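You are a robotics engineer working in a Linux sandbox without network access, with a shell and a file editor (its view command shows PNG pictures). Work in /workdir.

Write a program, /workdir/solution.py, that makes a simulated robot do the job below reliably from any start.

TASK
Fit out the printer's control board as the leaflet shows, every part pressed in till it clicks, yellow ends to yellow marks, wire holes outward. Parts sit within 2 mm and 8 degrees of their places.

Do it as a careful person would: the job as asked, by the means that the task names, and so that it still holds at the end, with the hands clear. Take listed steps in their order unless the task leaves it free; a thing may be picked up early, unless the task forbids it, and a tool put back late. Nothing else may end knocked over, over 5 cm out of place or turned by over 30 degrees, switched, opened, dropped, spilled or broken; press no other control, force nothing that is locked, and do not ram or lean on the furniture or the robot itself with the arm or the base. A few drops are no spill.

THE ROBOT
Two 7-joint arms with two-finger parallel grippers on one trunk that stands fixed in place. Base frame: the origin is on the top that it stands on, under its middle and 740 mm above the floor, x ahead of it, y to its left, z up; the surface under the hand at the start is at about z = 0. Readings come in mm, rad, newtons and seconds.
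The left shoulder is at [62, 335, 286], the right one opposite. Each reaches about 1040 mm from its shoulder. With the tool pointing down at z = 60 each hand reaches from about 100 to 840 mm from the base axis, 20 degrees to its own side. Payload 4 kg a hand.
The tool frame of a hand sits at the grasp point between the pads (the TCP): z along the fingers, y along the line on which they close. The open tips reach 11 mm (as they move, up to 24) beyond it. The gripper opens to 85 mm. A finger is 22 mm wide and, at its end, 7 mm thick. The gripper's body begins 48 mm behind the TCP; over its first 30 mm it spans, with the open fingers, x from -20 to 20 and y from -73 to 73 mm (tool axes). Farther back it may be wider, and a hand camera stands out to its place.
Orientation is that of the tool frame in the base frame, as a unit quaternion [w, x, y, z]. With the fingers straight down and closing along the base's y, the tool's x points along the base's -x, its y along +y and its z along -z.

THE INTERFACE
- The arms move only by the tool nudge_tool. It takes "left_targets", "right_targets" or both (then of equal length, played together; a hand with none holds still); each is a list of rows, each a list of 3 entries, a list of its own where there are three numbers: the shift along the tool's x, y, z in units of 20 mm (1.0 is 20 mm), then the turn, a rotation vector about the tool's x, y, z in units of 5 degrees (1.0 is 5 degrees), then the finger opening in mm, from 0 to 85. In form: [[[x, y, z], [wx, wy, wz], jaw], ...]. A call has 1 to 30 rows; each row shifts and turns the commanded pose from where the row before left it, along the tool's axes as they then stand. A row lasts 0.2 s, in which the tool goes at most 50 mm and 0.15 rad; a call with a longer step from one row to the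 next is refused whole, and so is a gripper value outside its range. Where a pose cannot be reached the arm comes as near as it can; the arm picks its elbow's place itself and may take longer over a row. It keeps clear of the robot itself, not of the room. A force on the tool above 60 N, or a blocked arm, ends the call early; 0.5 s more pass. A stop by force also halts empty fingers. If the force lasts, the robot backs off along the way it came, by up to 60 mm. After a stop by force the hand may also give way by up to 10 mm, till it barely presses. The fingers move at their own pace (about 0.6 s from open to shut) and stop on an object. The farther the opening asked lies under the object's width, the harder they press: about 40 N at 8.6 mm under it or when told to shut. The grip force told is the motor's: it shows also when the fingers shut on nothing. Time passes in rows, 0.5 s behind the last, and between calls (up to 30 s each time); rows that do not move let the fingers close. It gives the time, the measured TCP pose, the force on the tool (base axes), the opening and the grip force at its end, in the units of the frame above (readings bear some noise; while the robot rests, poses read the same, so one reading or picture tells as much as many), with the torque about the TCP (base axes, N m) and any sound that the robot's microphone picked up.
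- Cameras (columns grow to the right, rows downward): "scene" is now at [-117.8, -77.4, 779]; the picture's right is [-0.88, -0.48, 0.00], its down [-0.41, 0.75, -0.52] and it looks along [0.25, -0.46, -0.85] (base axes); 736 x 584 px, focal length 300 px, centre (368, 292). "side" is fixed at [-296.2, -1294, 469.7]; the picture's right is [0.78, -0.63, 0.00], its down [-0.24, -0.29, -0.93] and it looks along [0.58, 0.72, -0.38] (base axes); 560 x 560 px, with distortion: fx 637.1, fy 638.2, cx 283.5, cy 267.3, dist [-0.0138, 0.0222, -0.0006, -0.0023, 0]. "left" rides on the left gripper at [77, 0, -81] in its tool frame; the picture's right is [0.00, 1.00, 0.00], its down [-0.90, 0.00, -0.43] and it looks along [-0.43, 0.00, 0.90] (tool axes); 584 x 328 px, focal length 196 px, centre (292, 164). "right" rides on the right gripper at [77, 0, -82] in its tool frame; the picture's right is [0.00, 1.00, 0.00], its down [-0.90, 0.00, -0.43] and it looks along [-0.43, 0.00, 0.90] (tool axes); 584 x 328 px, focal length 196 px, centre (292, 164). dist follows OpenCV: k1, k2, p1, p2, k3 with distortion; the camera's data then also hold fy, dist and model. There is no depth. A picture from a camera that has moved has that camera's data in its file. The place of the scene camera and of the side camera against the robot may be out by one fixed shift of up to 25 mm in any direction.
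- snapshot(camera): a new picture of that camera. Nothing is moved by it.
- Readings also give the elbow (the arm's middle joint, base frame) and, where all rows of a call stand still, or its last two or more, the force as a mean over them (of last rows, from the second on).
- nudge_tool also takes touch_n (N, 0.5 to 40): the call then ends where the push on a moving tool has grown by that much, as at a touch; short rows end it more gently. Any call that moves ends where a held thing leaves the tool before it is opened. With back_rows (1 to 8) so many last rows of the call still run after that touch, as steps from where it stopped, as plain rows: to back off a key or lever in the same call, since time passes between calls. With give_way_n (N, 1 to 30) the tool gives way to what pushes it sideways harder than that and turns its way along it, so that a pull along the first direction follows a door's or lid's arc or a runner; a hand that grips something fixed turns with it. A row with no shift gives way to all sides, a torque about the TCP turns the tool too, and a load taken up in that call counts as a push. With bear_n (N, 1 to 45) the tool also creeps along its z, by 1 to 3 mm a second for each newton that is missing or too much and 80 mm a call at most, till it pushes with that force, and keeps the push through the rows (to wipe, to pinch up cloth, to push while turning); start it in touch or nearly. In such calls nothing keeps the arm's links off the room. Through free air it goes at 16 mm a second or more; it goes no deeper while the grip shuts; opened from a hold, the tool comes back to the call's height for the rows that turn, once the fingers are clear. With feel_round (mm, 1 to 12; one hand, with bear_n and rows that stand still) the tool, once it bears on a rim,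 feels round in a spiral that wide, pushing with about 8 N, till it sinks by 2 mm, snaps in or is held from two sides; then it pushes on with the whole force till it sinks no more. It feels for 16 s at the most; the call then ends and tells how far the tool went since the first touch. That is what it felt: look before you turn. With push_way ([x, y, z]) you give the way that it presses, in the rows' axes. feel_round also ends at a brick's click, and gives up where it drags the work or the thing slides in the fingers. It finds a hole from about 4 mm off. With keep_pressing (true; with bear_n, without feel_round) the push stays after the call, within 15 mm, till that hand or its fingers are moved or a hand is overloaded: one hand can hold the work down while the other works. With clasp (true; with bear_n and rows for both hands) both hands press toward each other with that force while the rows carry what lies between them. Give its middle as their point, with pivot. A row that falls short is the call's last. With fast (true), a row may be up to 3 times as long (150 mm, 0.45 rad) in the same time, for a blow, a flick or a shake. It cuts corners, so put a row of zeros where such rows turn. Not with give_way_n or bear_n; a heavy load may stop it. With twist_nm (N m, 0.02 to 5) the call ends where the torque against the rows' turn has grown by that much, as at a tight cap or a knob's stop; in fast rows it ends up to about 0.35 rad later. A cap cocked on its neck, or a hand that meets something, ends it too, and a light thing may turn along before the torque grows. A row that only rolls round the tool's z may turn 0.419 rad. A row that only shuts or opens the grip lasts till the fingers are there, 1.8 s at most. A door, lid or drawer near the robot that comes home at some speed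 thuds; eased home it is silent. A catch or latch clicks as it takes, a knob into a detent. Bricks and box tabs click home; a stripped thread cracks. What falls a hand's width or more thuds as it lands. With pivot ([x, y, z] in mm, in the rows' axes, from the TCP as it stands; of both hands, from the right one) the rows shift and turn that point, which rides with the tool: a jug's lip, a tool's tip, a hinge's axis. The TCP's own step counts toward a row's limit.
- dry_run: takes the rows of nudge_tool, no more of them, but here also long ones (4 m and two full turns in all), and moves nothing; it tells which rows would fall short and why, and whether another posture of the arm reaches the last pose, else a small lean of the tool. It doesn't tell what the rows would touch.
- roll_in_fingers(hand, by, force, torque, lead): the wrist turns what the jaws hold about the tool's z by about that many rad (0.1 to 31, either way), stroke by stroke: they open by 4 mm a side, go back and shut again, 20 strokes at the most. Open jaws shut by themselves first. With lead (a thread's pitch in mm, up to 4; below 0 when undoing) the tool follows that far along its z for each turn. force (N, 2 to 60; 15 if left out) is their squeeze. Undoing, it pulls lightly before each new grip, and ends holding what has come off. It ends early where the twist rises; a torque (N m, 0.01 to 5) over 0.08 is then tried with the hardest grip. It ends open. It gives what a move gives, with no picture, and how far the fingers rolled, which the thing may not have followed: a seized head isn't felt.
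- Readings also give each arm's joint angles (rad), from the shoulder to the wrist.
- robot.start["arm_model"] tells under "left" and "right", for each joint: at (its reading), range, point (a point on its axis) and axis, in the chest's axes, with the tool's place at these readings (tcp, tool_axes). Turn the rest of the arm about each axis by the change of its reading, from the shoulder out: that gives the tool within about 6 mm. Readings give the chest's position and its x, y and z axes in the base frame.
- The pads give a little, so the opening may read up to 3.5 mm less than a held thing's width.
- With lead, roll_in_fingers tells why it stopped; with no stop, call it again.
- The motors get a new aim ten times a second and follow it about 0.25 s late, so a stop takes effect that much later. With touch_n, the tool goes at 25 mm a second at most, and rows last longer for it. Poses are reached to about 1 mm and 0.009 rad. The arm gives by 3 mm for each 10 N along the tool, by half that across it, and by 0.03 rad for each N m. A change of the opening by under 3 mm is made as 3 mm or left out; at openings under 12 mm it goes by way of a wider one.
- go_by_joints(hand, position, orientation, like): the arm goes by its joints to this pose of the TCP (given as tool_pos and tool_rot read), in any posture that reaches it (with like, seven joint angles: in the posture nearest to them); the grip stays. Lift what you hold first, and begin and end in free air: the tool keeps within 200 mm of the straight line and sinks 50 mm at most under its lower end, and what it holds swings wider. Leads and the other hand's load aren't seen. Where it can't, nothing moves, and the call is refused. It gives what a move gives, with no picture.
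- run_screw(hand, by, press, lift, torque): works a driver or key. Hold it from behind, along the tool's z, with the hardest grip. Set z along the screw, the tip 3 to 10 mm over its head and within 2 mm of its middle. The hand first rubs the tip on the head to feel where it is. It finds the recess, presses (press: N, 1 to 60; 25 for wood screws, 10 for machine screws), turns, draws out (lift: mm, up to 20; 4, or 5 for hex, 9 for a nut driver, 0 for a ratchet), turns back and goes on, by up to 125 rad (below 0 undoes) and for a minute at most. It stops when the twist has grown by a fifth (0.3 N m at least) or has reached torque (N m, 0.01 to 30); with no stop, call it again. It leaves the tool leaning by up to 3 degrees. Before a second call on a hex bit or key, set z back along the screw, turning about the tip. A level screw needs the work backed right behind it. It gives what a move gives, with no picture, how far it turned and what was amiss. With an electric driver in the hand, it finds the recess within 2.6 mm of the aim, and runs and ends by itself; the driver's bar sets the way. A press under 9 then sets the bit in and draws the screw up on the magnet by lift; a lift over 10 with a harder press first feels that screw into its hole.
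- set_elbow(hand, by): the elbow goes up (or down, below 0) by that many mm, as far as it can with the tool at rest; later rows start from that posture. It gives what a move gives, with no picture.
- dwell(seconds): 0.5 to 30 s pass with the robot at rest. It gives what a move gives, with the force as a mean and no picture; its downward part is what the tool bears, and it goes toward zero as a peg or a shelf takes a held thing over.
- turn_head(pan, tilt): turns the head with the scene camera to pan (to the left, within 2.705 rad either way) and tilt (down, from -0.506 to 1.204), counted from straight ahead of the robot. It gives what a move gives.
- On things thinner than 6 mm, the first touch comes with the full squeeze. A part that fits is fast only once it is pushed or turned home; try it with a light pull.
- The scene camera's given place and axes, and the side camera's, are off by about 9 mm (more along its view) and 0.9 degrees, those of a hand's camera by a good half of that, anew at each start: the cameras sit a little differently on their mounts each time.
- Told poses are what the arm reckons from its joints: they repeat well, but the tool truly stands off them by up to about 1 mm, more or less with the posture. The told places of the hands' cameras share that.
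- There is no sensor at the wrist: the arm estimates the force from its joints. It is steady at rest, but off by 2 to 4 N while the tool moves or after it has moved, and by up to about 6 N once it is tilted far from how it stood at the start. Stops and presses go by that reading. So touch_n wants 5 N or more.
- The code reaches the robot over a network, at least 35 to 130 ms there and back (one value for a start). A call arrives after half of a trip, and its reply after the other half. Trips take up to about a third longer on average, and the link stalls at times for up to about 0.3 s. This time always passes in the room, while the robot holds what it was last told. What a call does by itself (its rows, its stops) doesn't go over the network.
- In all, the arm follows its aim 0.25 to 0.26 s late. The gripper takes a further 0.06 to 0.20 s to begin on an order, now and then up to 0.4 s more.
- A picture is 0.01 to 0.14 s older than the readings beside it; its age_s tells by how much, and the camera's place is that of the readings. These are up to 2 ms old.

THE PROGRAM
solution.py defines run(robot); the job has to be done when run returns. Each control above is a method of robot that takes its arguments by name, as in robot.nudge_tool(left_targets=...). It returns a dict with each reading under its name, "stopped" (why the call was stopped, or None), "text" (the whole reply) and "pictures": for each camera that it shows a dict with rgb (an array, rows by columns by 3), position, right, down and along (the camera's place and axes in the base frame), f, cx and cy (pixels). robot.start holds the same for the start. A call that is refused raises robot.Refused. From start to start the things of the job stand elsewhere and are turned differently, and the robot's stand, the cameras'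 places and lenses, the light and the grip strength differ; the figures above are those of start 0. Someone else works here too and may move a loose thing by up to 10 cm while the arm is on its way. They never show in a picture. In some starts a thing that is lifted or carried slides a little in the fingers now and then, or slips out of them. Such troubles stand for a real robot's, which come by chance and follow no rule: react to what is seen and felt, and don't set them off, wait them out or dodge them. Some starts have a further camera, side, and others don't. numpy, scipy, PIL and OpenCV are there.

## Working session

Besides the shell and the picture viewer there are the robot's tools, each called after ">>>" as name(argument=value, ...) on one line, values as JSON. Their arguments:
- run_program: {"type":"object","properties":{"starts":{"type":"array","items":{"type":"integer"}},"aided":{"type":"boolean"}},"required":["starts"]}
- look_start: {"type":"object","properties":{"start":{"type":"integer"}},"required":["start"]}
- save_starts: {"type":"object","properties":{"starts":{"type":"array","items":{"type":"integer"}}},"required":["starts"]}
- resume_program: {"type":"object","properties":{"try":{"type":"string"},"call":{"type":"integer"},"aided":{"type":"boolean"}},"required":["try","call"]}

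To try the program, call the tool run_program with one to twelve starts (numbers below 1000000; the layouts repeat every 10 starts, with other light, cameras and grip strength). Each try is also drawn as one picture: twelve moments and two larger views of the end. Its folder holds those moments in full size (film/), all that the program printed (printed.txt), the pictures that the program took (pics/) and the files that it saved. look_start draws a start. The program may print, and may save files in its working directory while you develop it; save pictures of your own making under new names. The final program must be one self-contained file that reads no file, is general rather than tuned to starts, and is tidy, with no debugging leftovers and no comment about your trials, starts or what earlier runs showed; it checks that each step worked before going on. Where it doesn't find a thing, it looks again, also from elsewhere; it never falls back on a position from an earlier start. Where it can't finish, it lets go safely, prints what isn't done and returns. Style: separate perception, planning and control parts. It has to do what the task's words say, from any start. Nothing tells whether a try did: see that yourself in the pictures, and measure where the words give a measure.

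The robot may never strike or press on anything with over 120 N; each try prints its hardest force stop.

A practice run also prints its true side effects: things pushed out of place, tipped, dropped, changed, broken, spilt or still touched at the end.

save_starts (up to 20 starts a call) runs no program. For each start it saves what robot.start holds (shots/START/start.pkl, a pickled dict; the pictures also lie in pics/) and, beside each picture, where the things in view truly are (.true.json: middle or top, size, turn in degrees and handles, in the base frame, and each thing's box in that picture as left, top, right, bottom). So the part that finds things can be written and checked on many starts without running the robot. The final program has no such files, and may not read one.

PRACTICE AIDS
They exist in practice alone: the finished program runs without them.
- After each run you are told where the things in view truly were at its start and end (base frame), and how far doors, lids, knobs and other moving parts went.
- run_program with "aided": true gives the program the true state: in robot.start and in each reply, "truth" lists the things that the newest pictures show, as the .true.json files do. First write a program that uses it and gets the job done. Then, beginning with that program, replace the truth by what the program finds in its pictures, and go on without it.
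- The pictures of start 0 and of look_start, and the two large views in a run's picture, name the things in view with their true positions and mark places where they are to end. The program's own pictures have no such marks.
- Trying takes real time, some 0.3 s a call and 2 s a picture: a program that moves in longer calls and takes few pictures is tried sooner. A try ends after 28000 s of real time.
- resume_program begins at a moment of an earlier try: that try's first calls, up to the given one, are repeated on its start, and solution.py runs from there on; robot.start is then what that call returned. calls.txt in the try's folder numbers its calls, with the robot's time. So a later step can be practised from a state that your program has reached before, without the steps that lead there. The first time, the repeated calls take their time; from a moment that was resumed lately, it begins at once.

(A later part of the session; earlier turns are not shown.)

View /workdir/pics/m1.png

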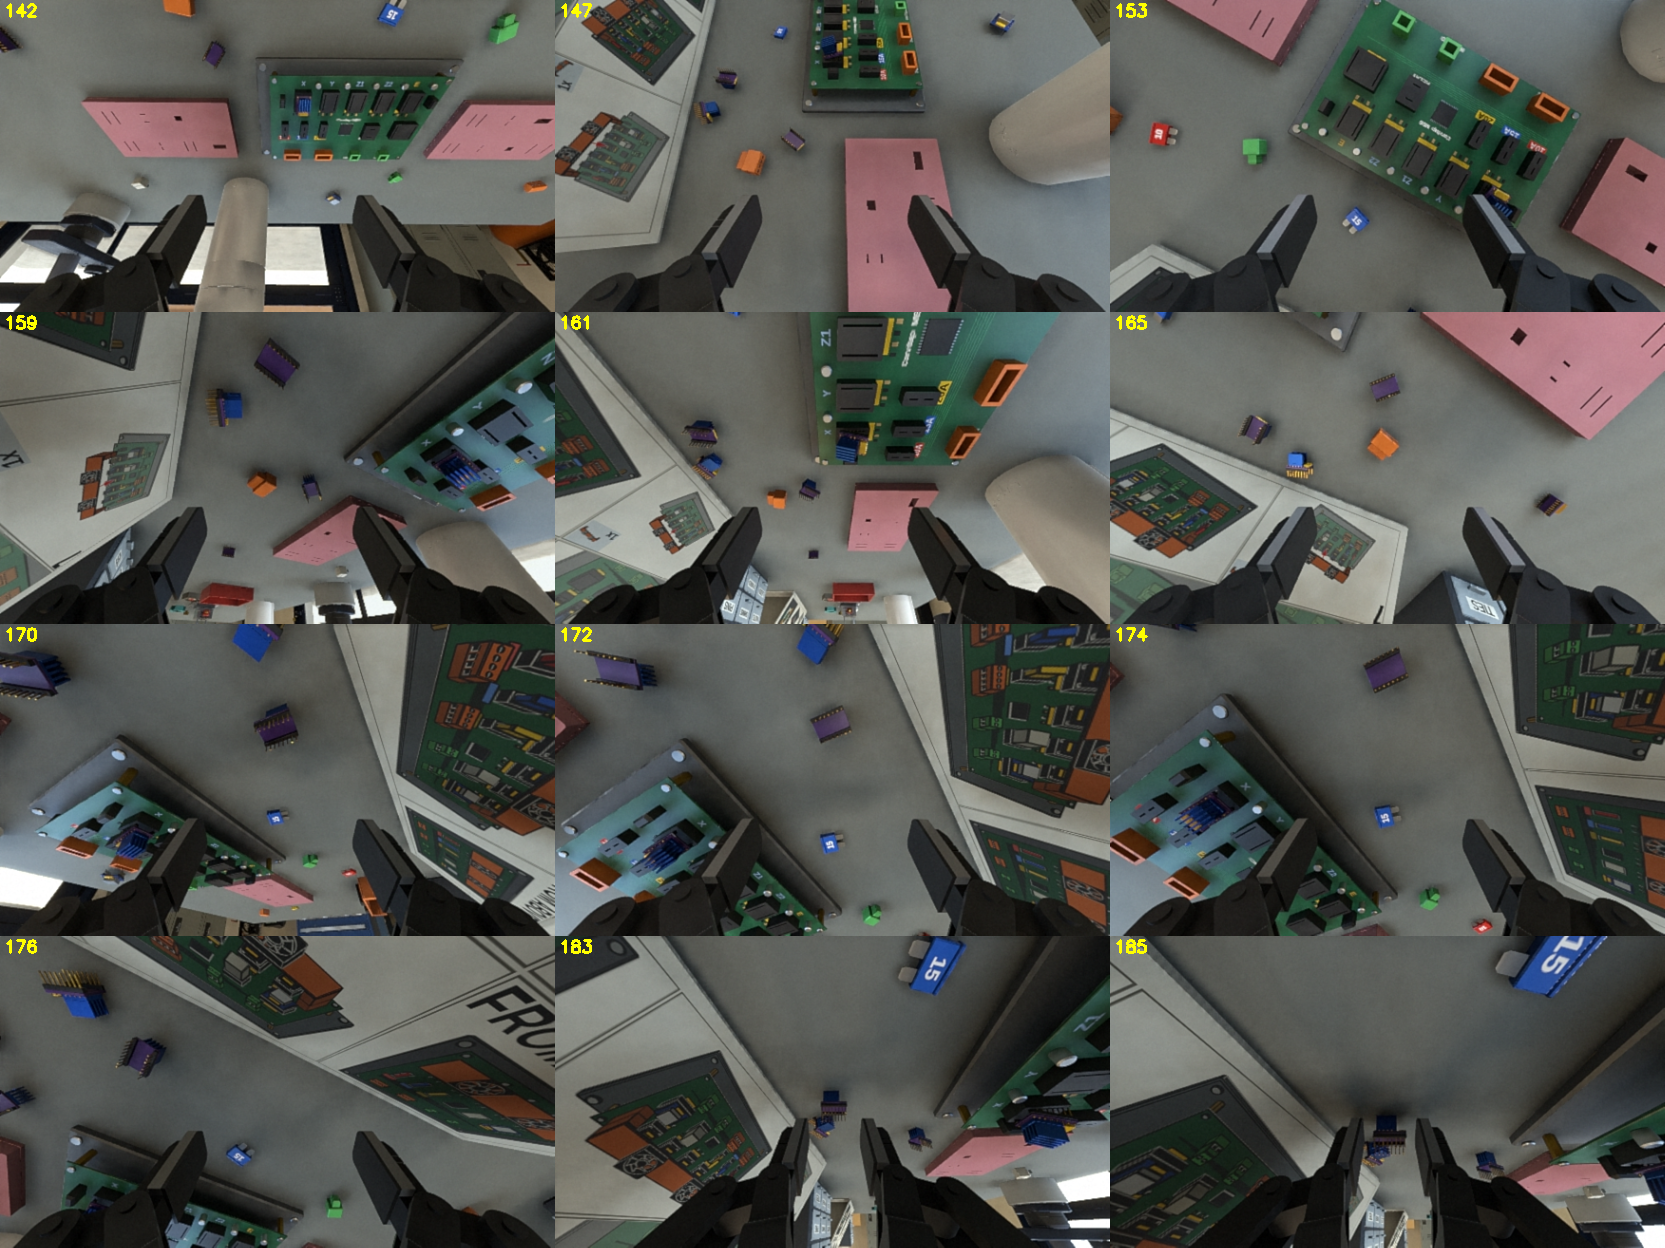

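View /workdir/pics/m.png

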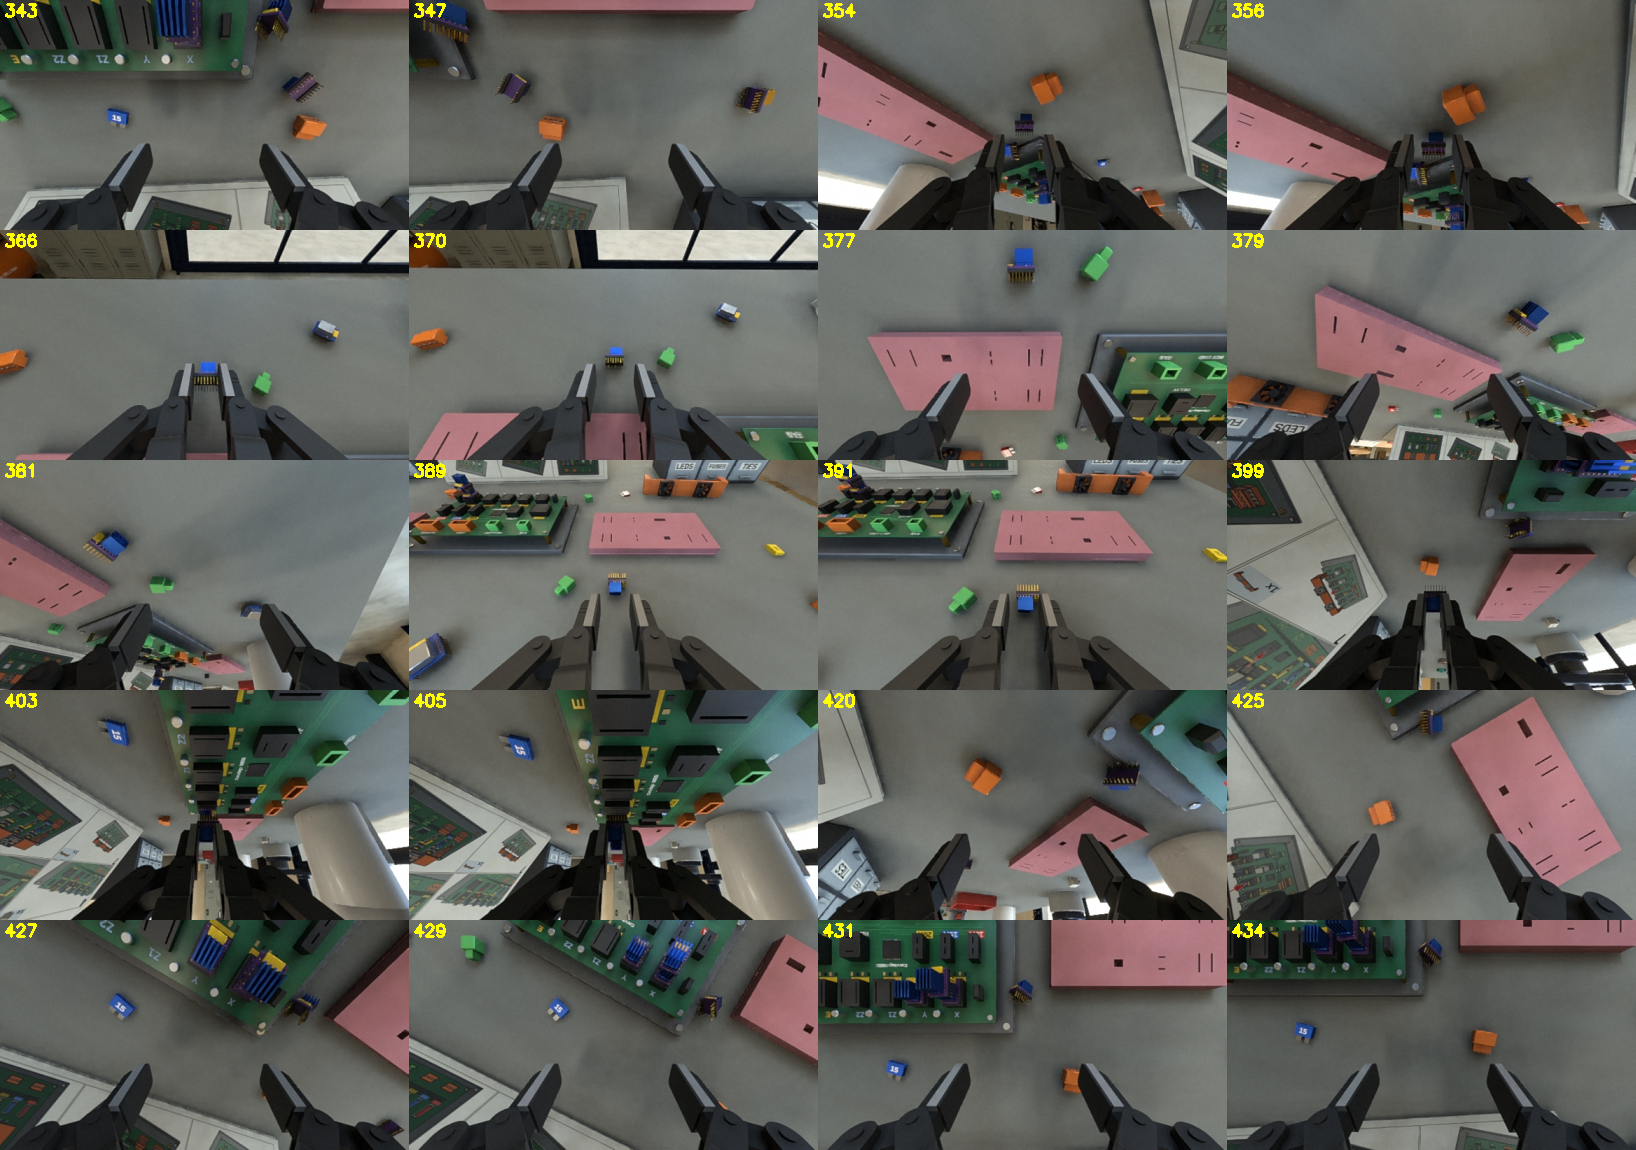

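```bash
cd /workdir && cat src/h_control.py
```

```text
# ======================================================================================
# Control: moving an arm
# ======================================================================================

class Trouble(Exception):
    """A step did not go as planned."""


class NoWay(Trouble):
    """An arm did not get to a pose."""


class NotFound(Trouble):
    """A part was looked for in vain."""


class Slipped(Trouble):
    """A held part left the fingers, or toppled between them."""


MISHAPS = (Trouble, ValueError, cv2.error)
STEADYING_FORCE = 45.0


class Arm:
    """One arm: its readings, its camera and its plain moves.

    Rows count from the commanded pose, round which the measured one scatters; `aim` is the estimate of it.
    """

    def __init__(self, robot, readings, sounds, hand):
        self.robot, self.readings, self.sounds, self.hand = robot, readings, sounds, hand
        self.chain = Chain(robot.start['arm_model'][hand], np.array(readings['chest position']))
        self.aim, self.jaw = self.tool, min(85.0, self.gap)
        self.load = self.held_gap = None
        self.dropped_near = self.tool[:3, 3]
        self.camera = HandCamera(hand)

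    def _reading(self, name):
        return np.array(self.readings[f'{self.hand}_{name}'], float)

    @property
    def tool(self):
        w, x, y, z = self._reading('tool_rot')
        return pose(Rotation.from_quat([x, y, z, w]).as_matrix(), self._reading('tool_pos'))

    @property
    def joints(self):
        return self._reading('joint angles')

    @property
    def gap(self):
        return float(self._reading('finger_gap'))

    @property
    def force(self):
        return self._reading('wrist_force')

    def balls(self):
        """The whole arm as balls."""
        hand = hand_balls(self.gap)
        links = self.chain.link_balls(self.chain.forward(self.joints)[0])[0]
        return np.vstack([self.chain.column, links, placed(hand[hand[:, 3] > 7], self.tool)])

    def _call(self, control, **arguments):
        start = self.tool
        try:
            reply = getattr(self.robot, control)(**arguments)
        except self.robot.Refused as refusal:
            raise NoWay(f'{control} was refused: {refusal}') from None
        self.readings.update(reply)
        self.aim = self.tool
        self.sounds.append(str(reply.get('heard') or ''))
        if self.load is not None and self.gap < min(self.held_gap - 1.8, self.jaw + 2.5):
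            load, self.load = self.load, None
            self.grip(0)
            self.load, self.dropped_near = load if self.gap > 3 else None, (start + self.tool)[:3, 3] / 2
            raise Slipped(f'the {self.hand} hand lost ' + ('its part' if self.load is None else 'its hold'))
        return reply

    def _targets(self, steps):
        """Steps are poses, each relative to the one before."""
        return {f'{self.hand}_targets': [[(v[:3] / 20).tolist(), (np.degrees(v[3:]) / 5).tolist(), float(self.jaw)]
                                         for v in map(untwist, steps)]}

    def can_follow(self, tools):
        try:
            return 'short' not in self.robot.dry_run(**self._targets([inverse(a) @ b for a, b in zip([self.aim, *tools], tools)]))['text']
        except self.robot.Refused:
            return False

    def run_rows(self, steps, **options):
        aim = functools.reduce(np.matmul, steps, self.aim)
        reply = self._call('nudge_tool', **self._targets(steps), **options)
        if not reply['stopped'] and 'bear_n' not in options and max(apart(aim, self.tool)) < 1.6:
            self.aim = blend(aim, self.tool, 0.4)
        return reply

    def follow(self, tools, **options):
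        """Goes through the poses, one row each."""
        for i in range(0, len(tools), 30):
            part = [self.aim, *tools[i:i + 30]]
            reply = self.run_rows([inverse(a) @ b for a, b in zip(part, part[1:])], **options)
            if reply['stopped']:
                break
        return reply

    def line(self, goal, step=45.0, **options):
        return self.follow(straight(self.tool, goal, step), **options)

    def feel_along(self, tools, force):
        """Goes through the poses up to a touch, which counts once it is felt twice. Gives the way that is left."""
        stopped = self.follow(tools, touch_n=force)['stopped']
        if stopped and apart(self.tool, tools[-1])[0] > 1.5:
            nearest = np.argmin([apart(self.tool, tool)[0] for tool in tools])
            self.line(blend(self.tool, tools[0], min(1, 2 / (apart(self.tool, tools[0])[0] + 0.1))))
            self.follow(tools[nearest:], touch_n=force)
        return apart(self.tool, tools[-1])[0]

    def swing(self, postures):
        """Goes through the postures by the joints, in steps short enough to be taken straight."""
        for goal in postures:
            for q in self.chain.split(self.joints, goal):
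                reply = self._go_by_joints(q)
                if reply['stopped'] or np.abs(self.joints - q).max() > 0.45 or apart(self.tool, self.chain.forward(q)[2][0])[0] > 25:
                    raise Trouble(f'the {self.hand} arm did not get to its posture: {reply["stopped"]}')

    def _go_by_joints(self, q):
        """Where the robot refuses this, the tool is led along the same way row by row."""
        tools = self.chain.forward(np.linspace(self.joints, q, 9)[1:])[2]
        x, y, z, w = Rotation.from_matrix(tools[-1, :3, :3]).as_quat().tolist()
        try:
            return self._call('go_by_joints', hand=self.hand, position=tools[-1, :3, 3].tolist(),
                              orientation=[w, x, y, z], like=q.tolist())
        except NoWay:
            return self.follow(through([self.tool, *tools]))

    def hold_elbow_up(self, height):
        """In rows the arm picks its elbow's place itself; this lifts the elbow where it has sunk far under a height."""
        sunk = height - self.chain.forward(self.joints)[0][0, 3, 2]
        if sunk > 45:
            self._call('set_elbow', hand=self.hand, by=float(sunk))

    def open_to(self, gap):
        self.jaw, self.load = float(np.clip(gap, 0, 85)), None
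        for _ in range(2):
            if abs(self.gap - self.jaw) > 1.5:
                self.run_rows([np.eye(4)] * 2)

    def grip(self, width):
        self.jaw = max(0.0, width - 10.0)
        self.run_rows([np.eye(4)] * 3)
        self.held_gap = self.gap

    def press(self, force, travel, **options):
        """Pushes down over about so many mm; the push is slanted against the way that the arm gives."""
        way = -unit(travel * EZ + self.chain.give(self.joints) @ EZ * max(force - self.force[2], 0))
        return self.run_rows([np.eye(4)] * 4, bear_n=force, push_way=(way @ self.tool[:3, :3]).tolist(), **options)

    def ease(self, free):
        """Takes back the push that a press has left. `free` is the force that is read in free air."""
        for _ in range(3):
            if np.linalg.norm(self.force - free) > 6:
                self.line(shift(0.85 * self.chain.give(self.joints) @ (self.force - free)) @ self.tool, 10)

    def work_loose(self, way):
        """Slides what the fingers hold along a level way under a light pull, then pulls harder. Tells whether it came up."""
        start, asked = self.tool[:3, 3], np.zeros(3)
        for _ in range(18):
            moved, pull = self.tool[:3, 3] - start, -self.force
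            if self.gap < self.held_gap - 3:
                return False
            if moved[2] > 9 and pull[2] < 7:
                return True
            if max(pull @ way, pull[2]) > 30:
                break
            sliding = moved @ way < 13
            step = 4.5 * way * sliding + 3 * EZ * (pull[2] < 9 or not sliding)
            asked += step
            self.run_rows([shift(step @ self.tool[:3, :3]), np.eye(4), np.eye(4)])
        self.line(shift(moved * (1, 1, 0) - asked) @ self.tool, 8)
        return False

    def draw_back(self, goal):
        """Goes slowly to a pose out of touch, also where the commanded pose lay off the measured one."""
        for _ in range(3):
            if apart(self.tool, goal)[0] > 3:
                self.line(goal, 8)

    def let_go(self):
        """Lowers what the hand holds till it touches down, and leaves it there."""
        self.line(shift(0, 0, 12 - self.tool[2, 3]) @ self.tool, 6, touch_n=9)
        self.dropped_near = self.tool[:3, 3]
        self.open_to(self.gap + 2 * PICK_OPENING)
        self.draw_back(hover_over(self.tool))

    def look(self, robot_balls):
        picture = self.robot.snapshot(camera=self.hand)['pictures'][self.hand]
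        return self.camera.view(picture, self.tool, self.gap, robot_balls)


def other_hand(hand):
    return HANDS[hand == HANDS[0]]


class Crew:
    """Both arms. One works while the other waits out on its own side."""

    def __init__(self, robot, bench):
        readings = dict(robot.start)
        self.bench, self.sounds = bench, []
        self.arms = {hand: Arm(robot, readings, self.sounds, hand) for hand in HANDS}
        self.parked = set()

    def motion(self, hand, foreseen=False):
        """The planner for one arm; if `foreseen`, with the other arm taken to be out of the way."""
        arm, other = self.arms[hand], self.arms[other_hand(hand)]
        balls = other.chain.column if foreseen and other.hand not in self.parked else other.balls()
        return Motion(arm.chain, self.bench.furniture, self.bench.clutter(), np.vstack([balls, HEAD_POST]), arm.gap, arm.load)

    def look(self, hand):
        arm, other = self.arms[hand], self.arms[other_hand(hand)]
        return arm.look(np.vstack([arm.chain.column, arm.chain.heel, other.balls(), other.chain.heel, HEAD_POST]))

    def go(self, hand, goal):
        self.park(other_hand(hand))
        self.parked.discard(hand)
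        self._travel(hand, goal)

    def park(self, hand):
        if hand in self.parked:
            return
        arm = self.arms[hand]
        side = np.sign(arm.chain.shoulder[1])
        poses = [shift(170, side * 740, 380) @ tool_pointing(azimuth, 0) for azimuth in range(0, 360, 90)]
        motion = self.motion(hand)
        for goal in sorted(poses, key=lambda at: apart(at, arm.tool)[1] / 90 + motion.awkwardness(at))[:3]:
            with contextlib.suppress(NoWay):
                self._travel(hand, goal)
                break
        self.parked.add(hand)

    @contextlib.contextmanager
    def holding_down(self, hand, holder, point):
        """While this lasts, one hand presses a holder on the bench. The other one stays where it is."""
        arm = self.arms[hand]
        arm.open_to(0)
        self.parked.discard(hand)
        try:
            for tool in steadying_poses(self.motion(hand), holder, point)[:20:4]:
                with contextlib.suppress(NoWay):
                    self._travel(hand, shift(0, 0, 25) @ tool)
                    break
            else:
                raise NoWay(f'the {hand} hand could not be brought over the holder')
            arm.line(shift(0, 0, 1) @ tool, 4, touch_n=10)
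            arm.press(STEADYING_FORCE, 4, keep_pressing=True)
            try:
                yield
            finally:
                arm.draw_back(shift(0, 0, 25) @ tool)
        finally:
            self.park(hand)

    def _carry(self, hand, goal):
        """Takes a held part to the goal by a low way, if there is one from whose end the arm can go on down."""
        arm = self.arms[hand]
        for route in Carriage(self.motion(hand), self.bench.board).ways(arm.tool, arm.joints, goal):
            points, _, tools = arm.chain.forward(route[1:])
            tools[-1] = goal
            if arm.can_follow([*tools, shift(0, 0, -30) @ goal]):
                for stage in np.array_split(np.arange(len(tools)), len(tools) // 7 + 1):
                    if arm.follow(through([arm.tool, *tools[stage]]))['stopped']:
                        return False
                    arm.hold_elbow_up(points[stage[-1], 3, 2])
                return max(apart(arm.tool, goal)) < 3
        return False

    def _travel(self, hand, goal):
        arm, trouble = self.arms[hand], None
        for _ in range(3):
            if arm.load is not None and self._carry(hand, goal):
                return
            motion = self.motion(hand)
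            legs = motion.plan(arm.tool, arm.joints, goal)
            if legs is None:
                if motion.way_out(arm.tool, arm.joints) or arm.tool[2, 3] > 300:
                    break
                arm.line(shift(0, 0, 40) @ arm.tool, 8, touch_n=10)
                continue
            try:
                for how, way in legs:
                    if how == 'swing':
                        arm.swing(way)
                    elif max(apart(arm.tool, way)) > 0.5 and arm.line(way)['stopped']:
                        raise Trouble(f'the {hand} arm was stopped: {arm.readings["stopped"]}')
            except Slipped:
                raise
            except Trouble as stop:
                trouble = stop
            if max(apart(arm.tool, goal)) < 3:
                return
        raise NoWay(f'the {hand} hand found no way to {goal[:3, 3].round()}' + (f' ({trouble})' if trouble else ''))
```

```bash
cd /workdir; cp -r src dev/src_045; grep -n "^def \|^class " src/e_things.py src/c_fit.py src/f_plan.py src/g_grasp.py src/g_moves.py; sed -n '/^def confirm/,/^def hole_evidence/p' src/e_things.py; cat src/f_plan.py | sed -n '/^class Part/,/^def /p' | head -150
```

```text
src/e_things.py:23:class Blob:
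src/e_things.py:47:def hue_classes(view, bare):
src/e_things.py:58:def foreign_hues(view, hue, shape, board):
src/e_things.py:68:def paper(view, white):
src/e_things.py:76:def find_blobs(view, bare, holders, shape, board, read, strays):
src/e_things.py:114:def crossing(blobs):
src/e_things.py:125:class Patch:
src/e_things.py:161:class Reading:
src/e_things.py:169:def with_ground(view, outline, core):
src/e_things.py:179:def box_round(shape, at, margin):
src/e_things.py:183:def same_pose(kind, a, b, mm=5, degrees=25):
src/e_things.py:188:def about_middle(kind, at, mm, degrees):
src/e_things.py:192:def read_part(kind, at, patches, softens, prior, shape=None):
src/e_things.py:202:def resting(kind, at, levels, degrees=9):
src/e_things.py:214:def small_guesses(blobs, kinds, leaning):
src/e_things.py:229:def long_axis(blobs):
src/e_things.py:244:def bridge_guesses(blobs, leaning):
src/e_things.py:263:def look_alikes(kind, at, levels, leaning):
src/e_things.py:275:def recognise(blobs, kinds, levels, leaning, scenery):
src/e_things.py:302:def polish(reading, patches, levels, leaning):
src/e_things.py:314:def hole_evidence(kind, at, view, clutter):
src/e_things.py:330:def confirm(kind, at, view, scenery):
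src/e_things.py:337:def without(view, outlines, margin):
src/e_things.py:342:def locate_board(shape, board, view, place):
src/e_things.py:349:def trued_up(view, shape, board, place):
src/e_things.py:354:def read_in_hand(kind, handle, held, view):
src/e_things.py:375:def read_in_seat(kind, goal, views, scenery):
src/c_fit.py:8:class View:
src/c_fit.py:50:def crop(image, window):
src/c_fit.py:54:def smooth(image, sigma):
src/c_fit.py:58:def is_board_green(rgb):
src/c_fit.py:62:def fill_in(image, weight, sigma):
src/c_fit.py:71:def draw(view, window, bodies, fine=1):
src/c_fit.py:107:class Comparison:
src/c_fit.py:190:def about_point(point):
src/c_fit.py:197:def least_doubt(shape, at, view):
src/c_fit.py:207:def fit_pose(shape, start, views, softens, prior, scenery=(), windows=None, **options):
src/c_fit.py:234:def held_near(anchor, mm, degrees, about=(0, 0, 0), axes=np.eye(3)):
src/f_plan.py:14:def finger_balls(gap):
src/f_plan.py:26:def hand_balls(gap):
src/f_plan.py:34:def placed(balls, at):
src/f_plan.py:40:class Solids:
src/f_plan.py:96:def ball_gaps(a, b):
src/f_plan.py:102:class Chain:
src/f_plan.py:216:class Motion:
src/f_plan.py:363:class Carriage:
src/g_grasp.py:14:def grip_frame(handle, approach):
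src/g_grasp.py:21:def sections(corners, near, far):
src/g_grasp.py:31:class PadMap:
src/g_grasp.py:64:def finger_outlines(handle, corners, opening, first=0.4):
src/g_grasp.py:72:class Grasp:
src/g_grasp.py:84:def hold_cost(kind, handle, approach):
src/g_grasp.py:95:def margin_cost(margin):
src/g_grasp.py:99:def tilt_of(tool):
src/g_grasp.py:103:def grasps(kind, ends, fitted=None):
src/g_moves.py:13:class Part:
src/g_moves.py:86:class Bench:
src/g_moves.py:134:class Move:
src/g_moves.py:146:def bench_top(at):
src/g_moves.py:151:def hover_over(tools):
src/g_moves.py:155:def ways_in(tools):
src/g_moves.py:160:def way_up(part, clutter):
src/g_moves.py:175:def steadying_poses(motion, holder, point):
src/g_moves.py:192:def has_room(tool, gap, clutter, margin=0.0):
src/g_moves.py:198:def release_opening(tool, width, clutter):
src/g_moves.py:203:def body_balls(gap):
src/g_moves.py:208:def clears_top(tool, gap):
src/g_moves.py:213:def both_ways(found):
src/g_moves.py:218:def turnovers(kind, first, second):
src/g_moves.py:225:class Planner:
src/g_moves.py:290:class ShiftPlanner(Planner):
src/g_moves.py:345:class MovePlanner(Planner):
def confirm(kind, at, view, scenery):
    """The reading of a part from one near view, close to where it was found before and at the same height."""
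    patch = Patch(view, box_round(kind.shape, at, 3), scenery)
    reading = read_part(kind, at, [patch], [1.5, 0.6, 0], about_middle(kind, at, (1, 1, 0.7), (0.2, 0.2, 1.5)))
    return replace(reading, pose=shift(0, 0, at[2, 3] - reading.pose[2, 3]) @ reading.pose)


def without(view, outlines, margin):
    """The view with what these convex things cover left out."""
    return replace(view, free=view.free * ~cover(view, outlines, margin))


def locate_board(shape, board, view, place):
    """The board's pose as one near view shows it, fitted round one place on it."""
    window = view.window(apply(board, place + (70, 70, 10) * (2 * CORNER_BITS - 1)), 0)
    prior = held_near(board, (1.5, 1.5, 0.8), (0.15, 0.15, 0.4), place)
    return fit_pose(shape, board, [view], [1.8, 0.6, 0], prior, windows=[window], true_colours=True)[0]


def trued_up(view, shape, board, place):
    """The view with its camera moved so that the board shows just where it is known to be."""
    return replace(view, camera=board @ inverse(locate_board(shape, board, view, place)) @ view.camera)


def read_in_hand(kind, handle, held, view):
    """The reading of a held part over plain ground, in the tool frame. It may have slid and turned between the pads."""
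    at, axes = view.tool @ held, view.tool[:3, :3]
    pivot = apply(at, handle.middle)
    patch = Patch(replace(view, dim=0.4), box_round(kind.shape, at, 7), core=[apply(at, kind.hull)])

    def read(start, mm, degrees):
        prior = held_near(start, (mm, 0.4, mm), (0.7, degrees, 0.7), handle.middle, axes)
        return read_part(kind, start, [patch], [1.3, 0.6, 0], prior)
    slides = np.arange(-10, 10.1, 0.5)[:, None] * (axes @ (0.45, 0, 0.9))
    starts = [at]
    for degrees in (-12, 0, 12):
        turned = shift(pivot) @ turn(axes[:, 1], degrees) @ shift(-pivot) @ at
        starts.append(shift(slides[patch.scores(kind.shape, turned, slides).argmax()]) @ turned)
    kept = read(at, 0.7, 1.5)
    slid = min((read(start, 2, 4) for start in starts), key=lambda reading: reading.cost * (1 + apart(at, reading.pose)[1] / 100))
    has_slid = slid.cost < 0.66 * kept.cost and slid.explained > 0.6 and not same_pose(kind, slid.pose, at, 1.2, 90)
    reading = slid if has_slid else kept
    return replace(reading, pose=inverse(view.tool) @ reading.pose)


def read_in_seat(kind, goal, views, scenery):
    """Readings of a part that should sit in its seat: as it should, and as it may stand instead."""
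    patches = [Patch(view, box_round(kind.body, goal, 5), scenery) for view in views]

    def read(at, mm, degrees):
        return read_part(kind, at, patches, [1.5, 0.6, 0], about_middle(kind, at, mm, degrees), kind.body)
    others = [read(goal @ shift(0, 0, up), 2, 10) for up in (0, 4)]
    return read(goal, 0.3, 1), others + [read(goal @ turn(EZ, 180), 0.3, 1)] * (not kind.reversible)
```

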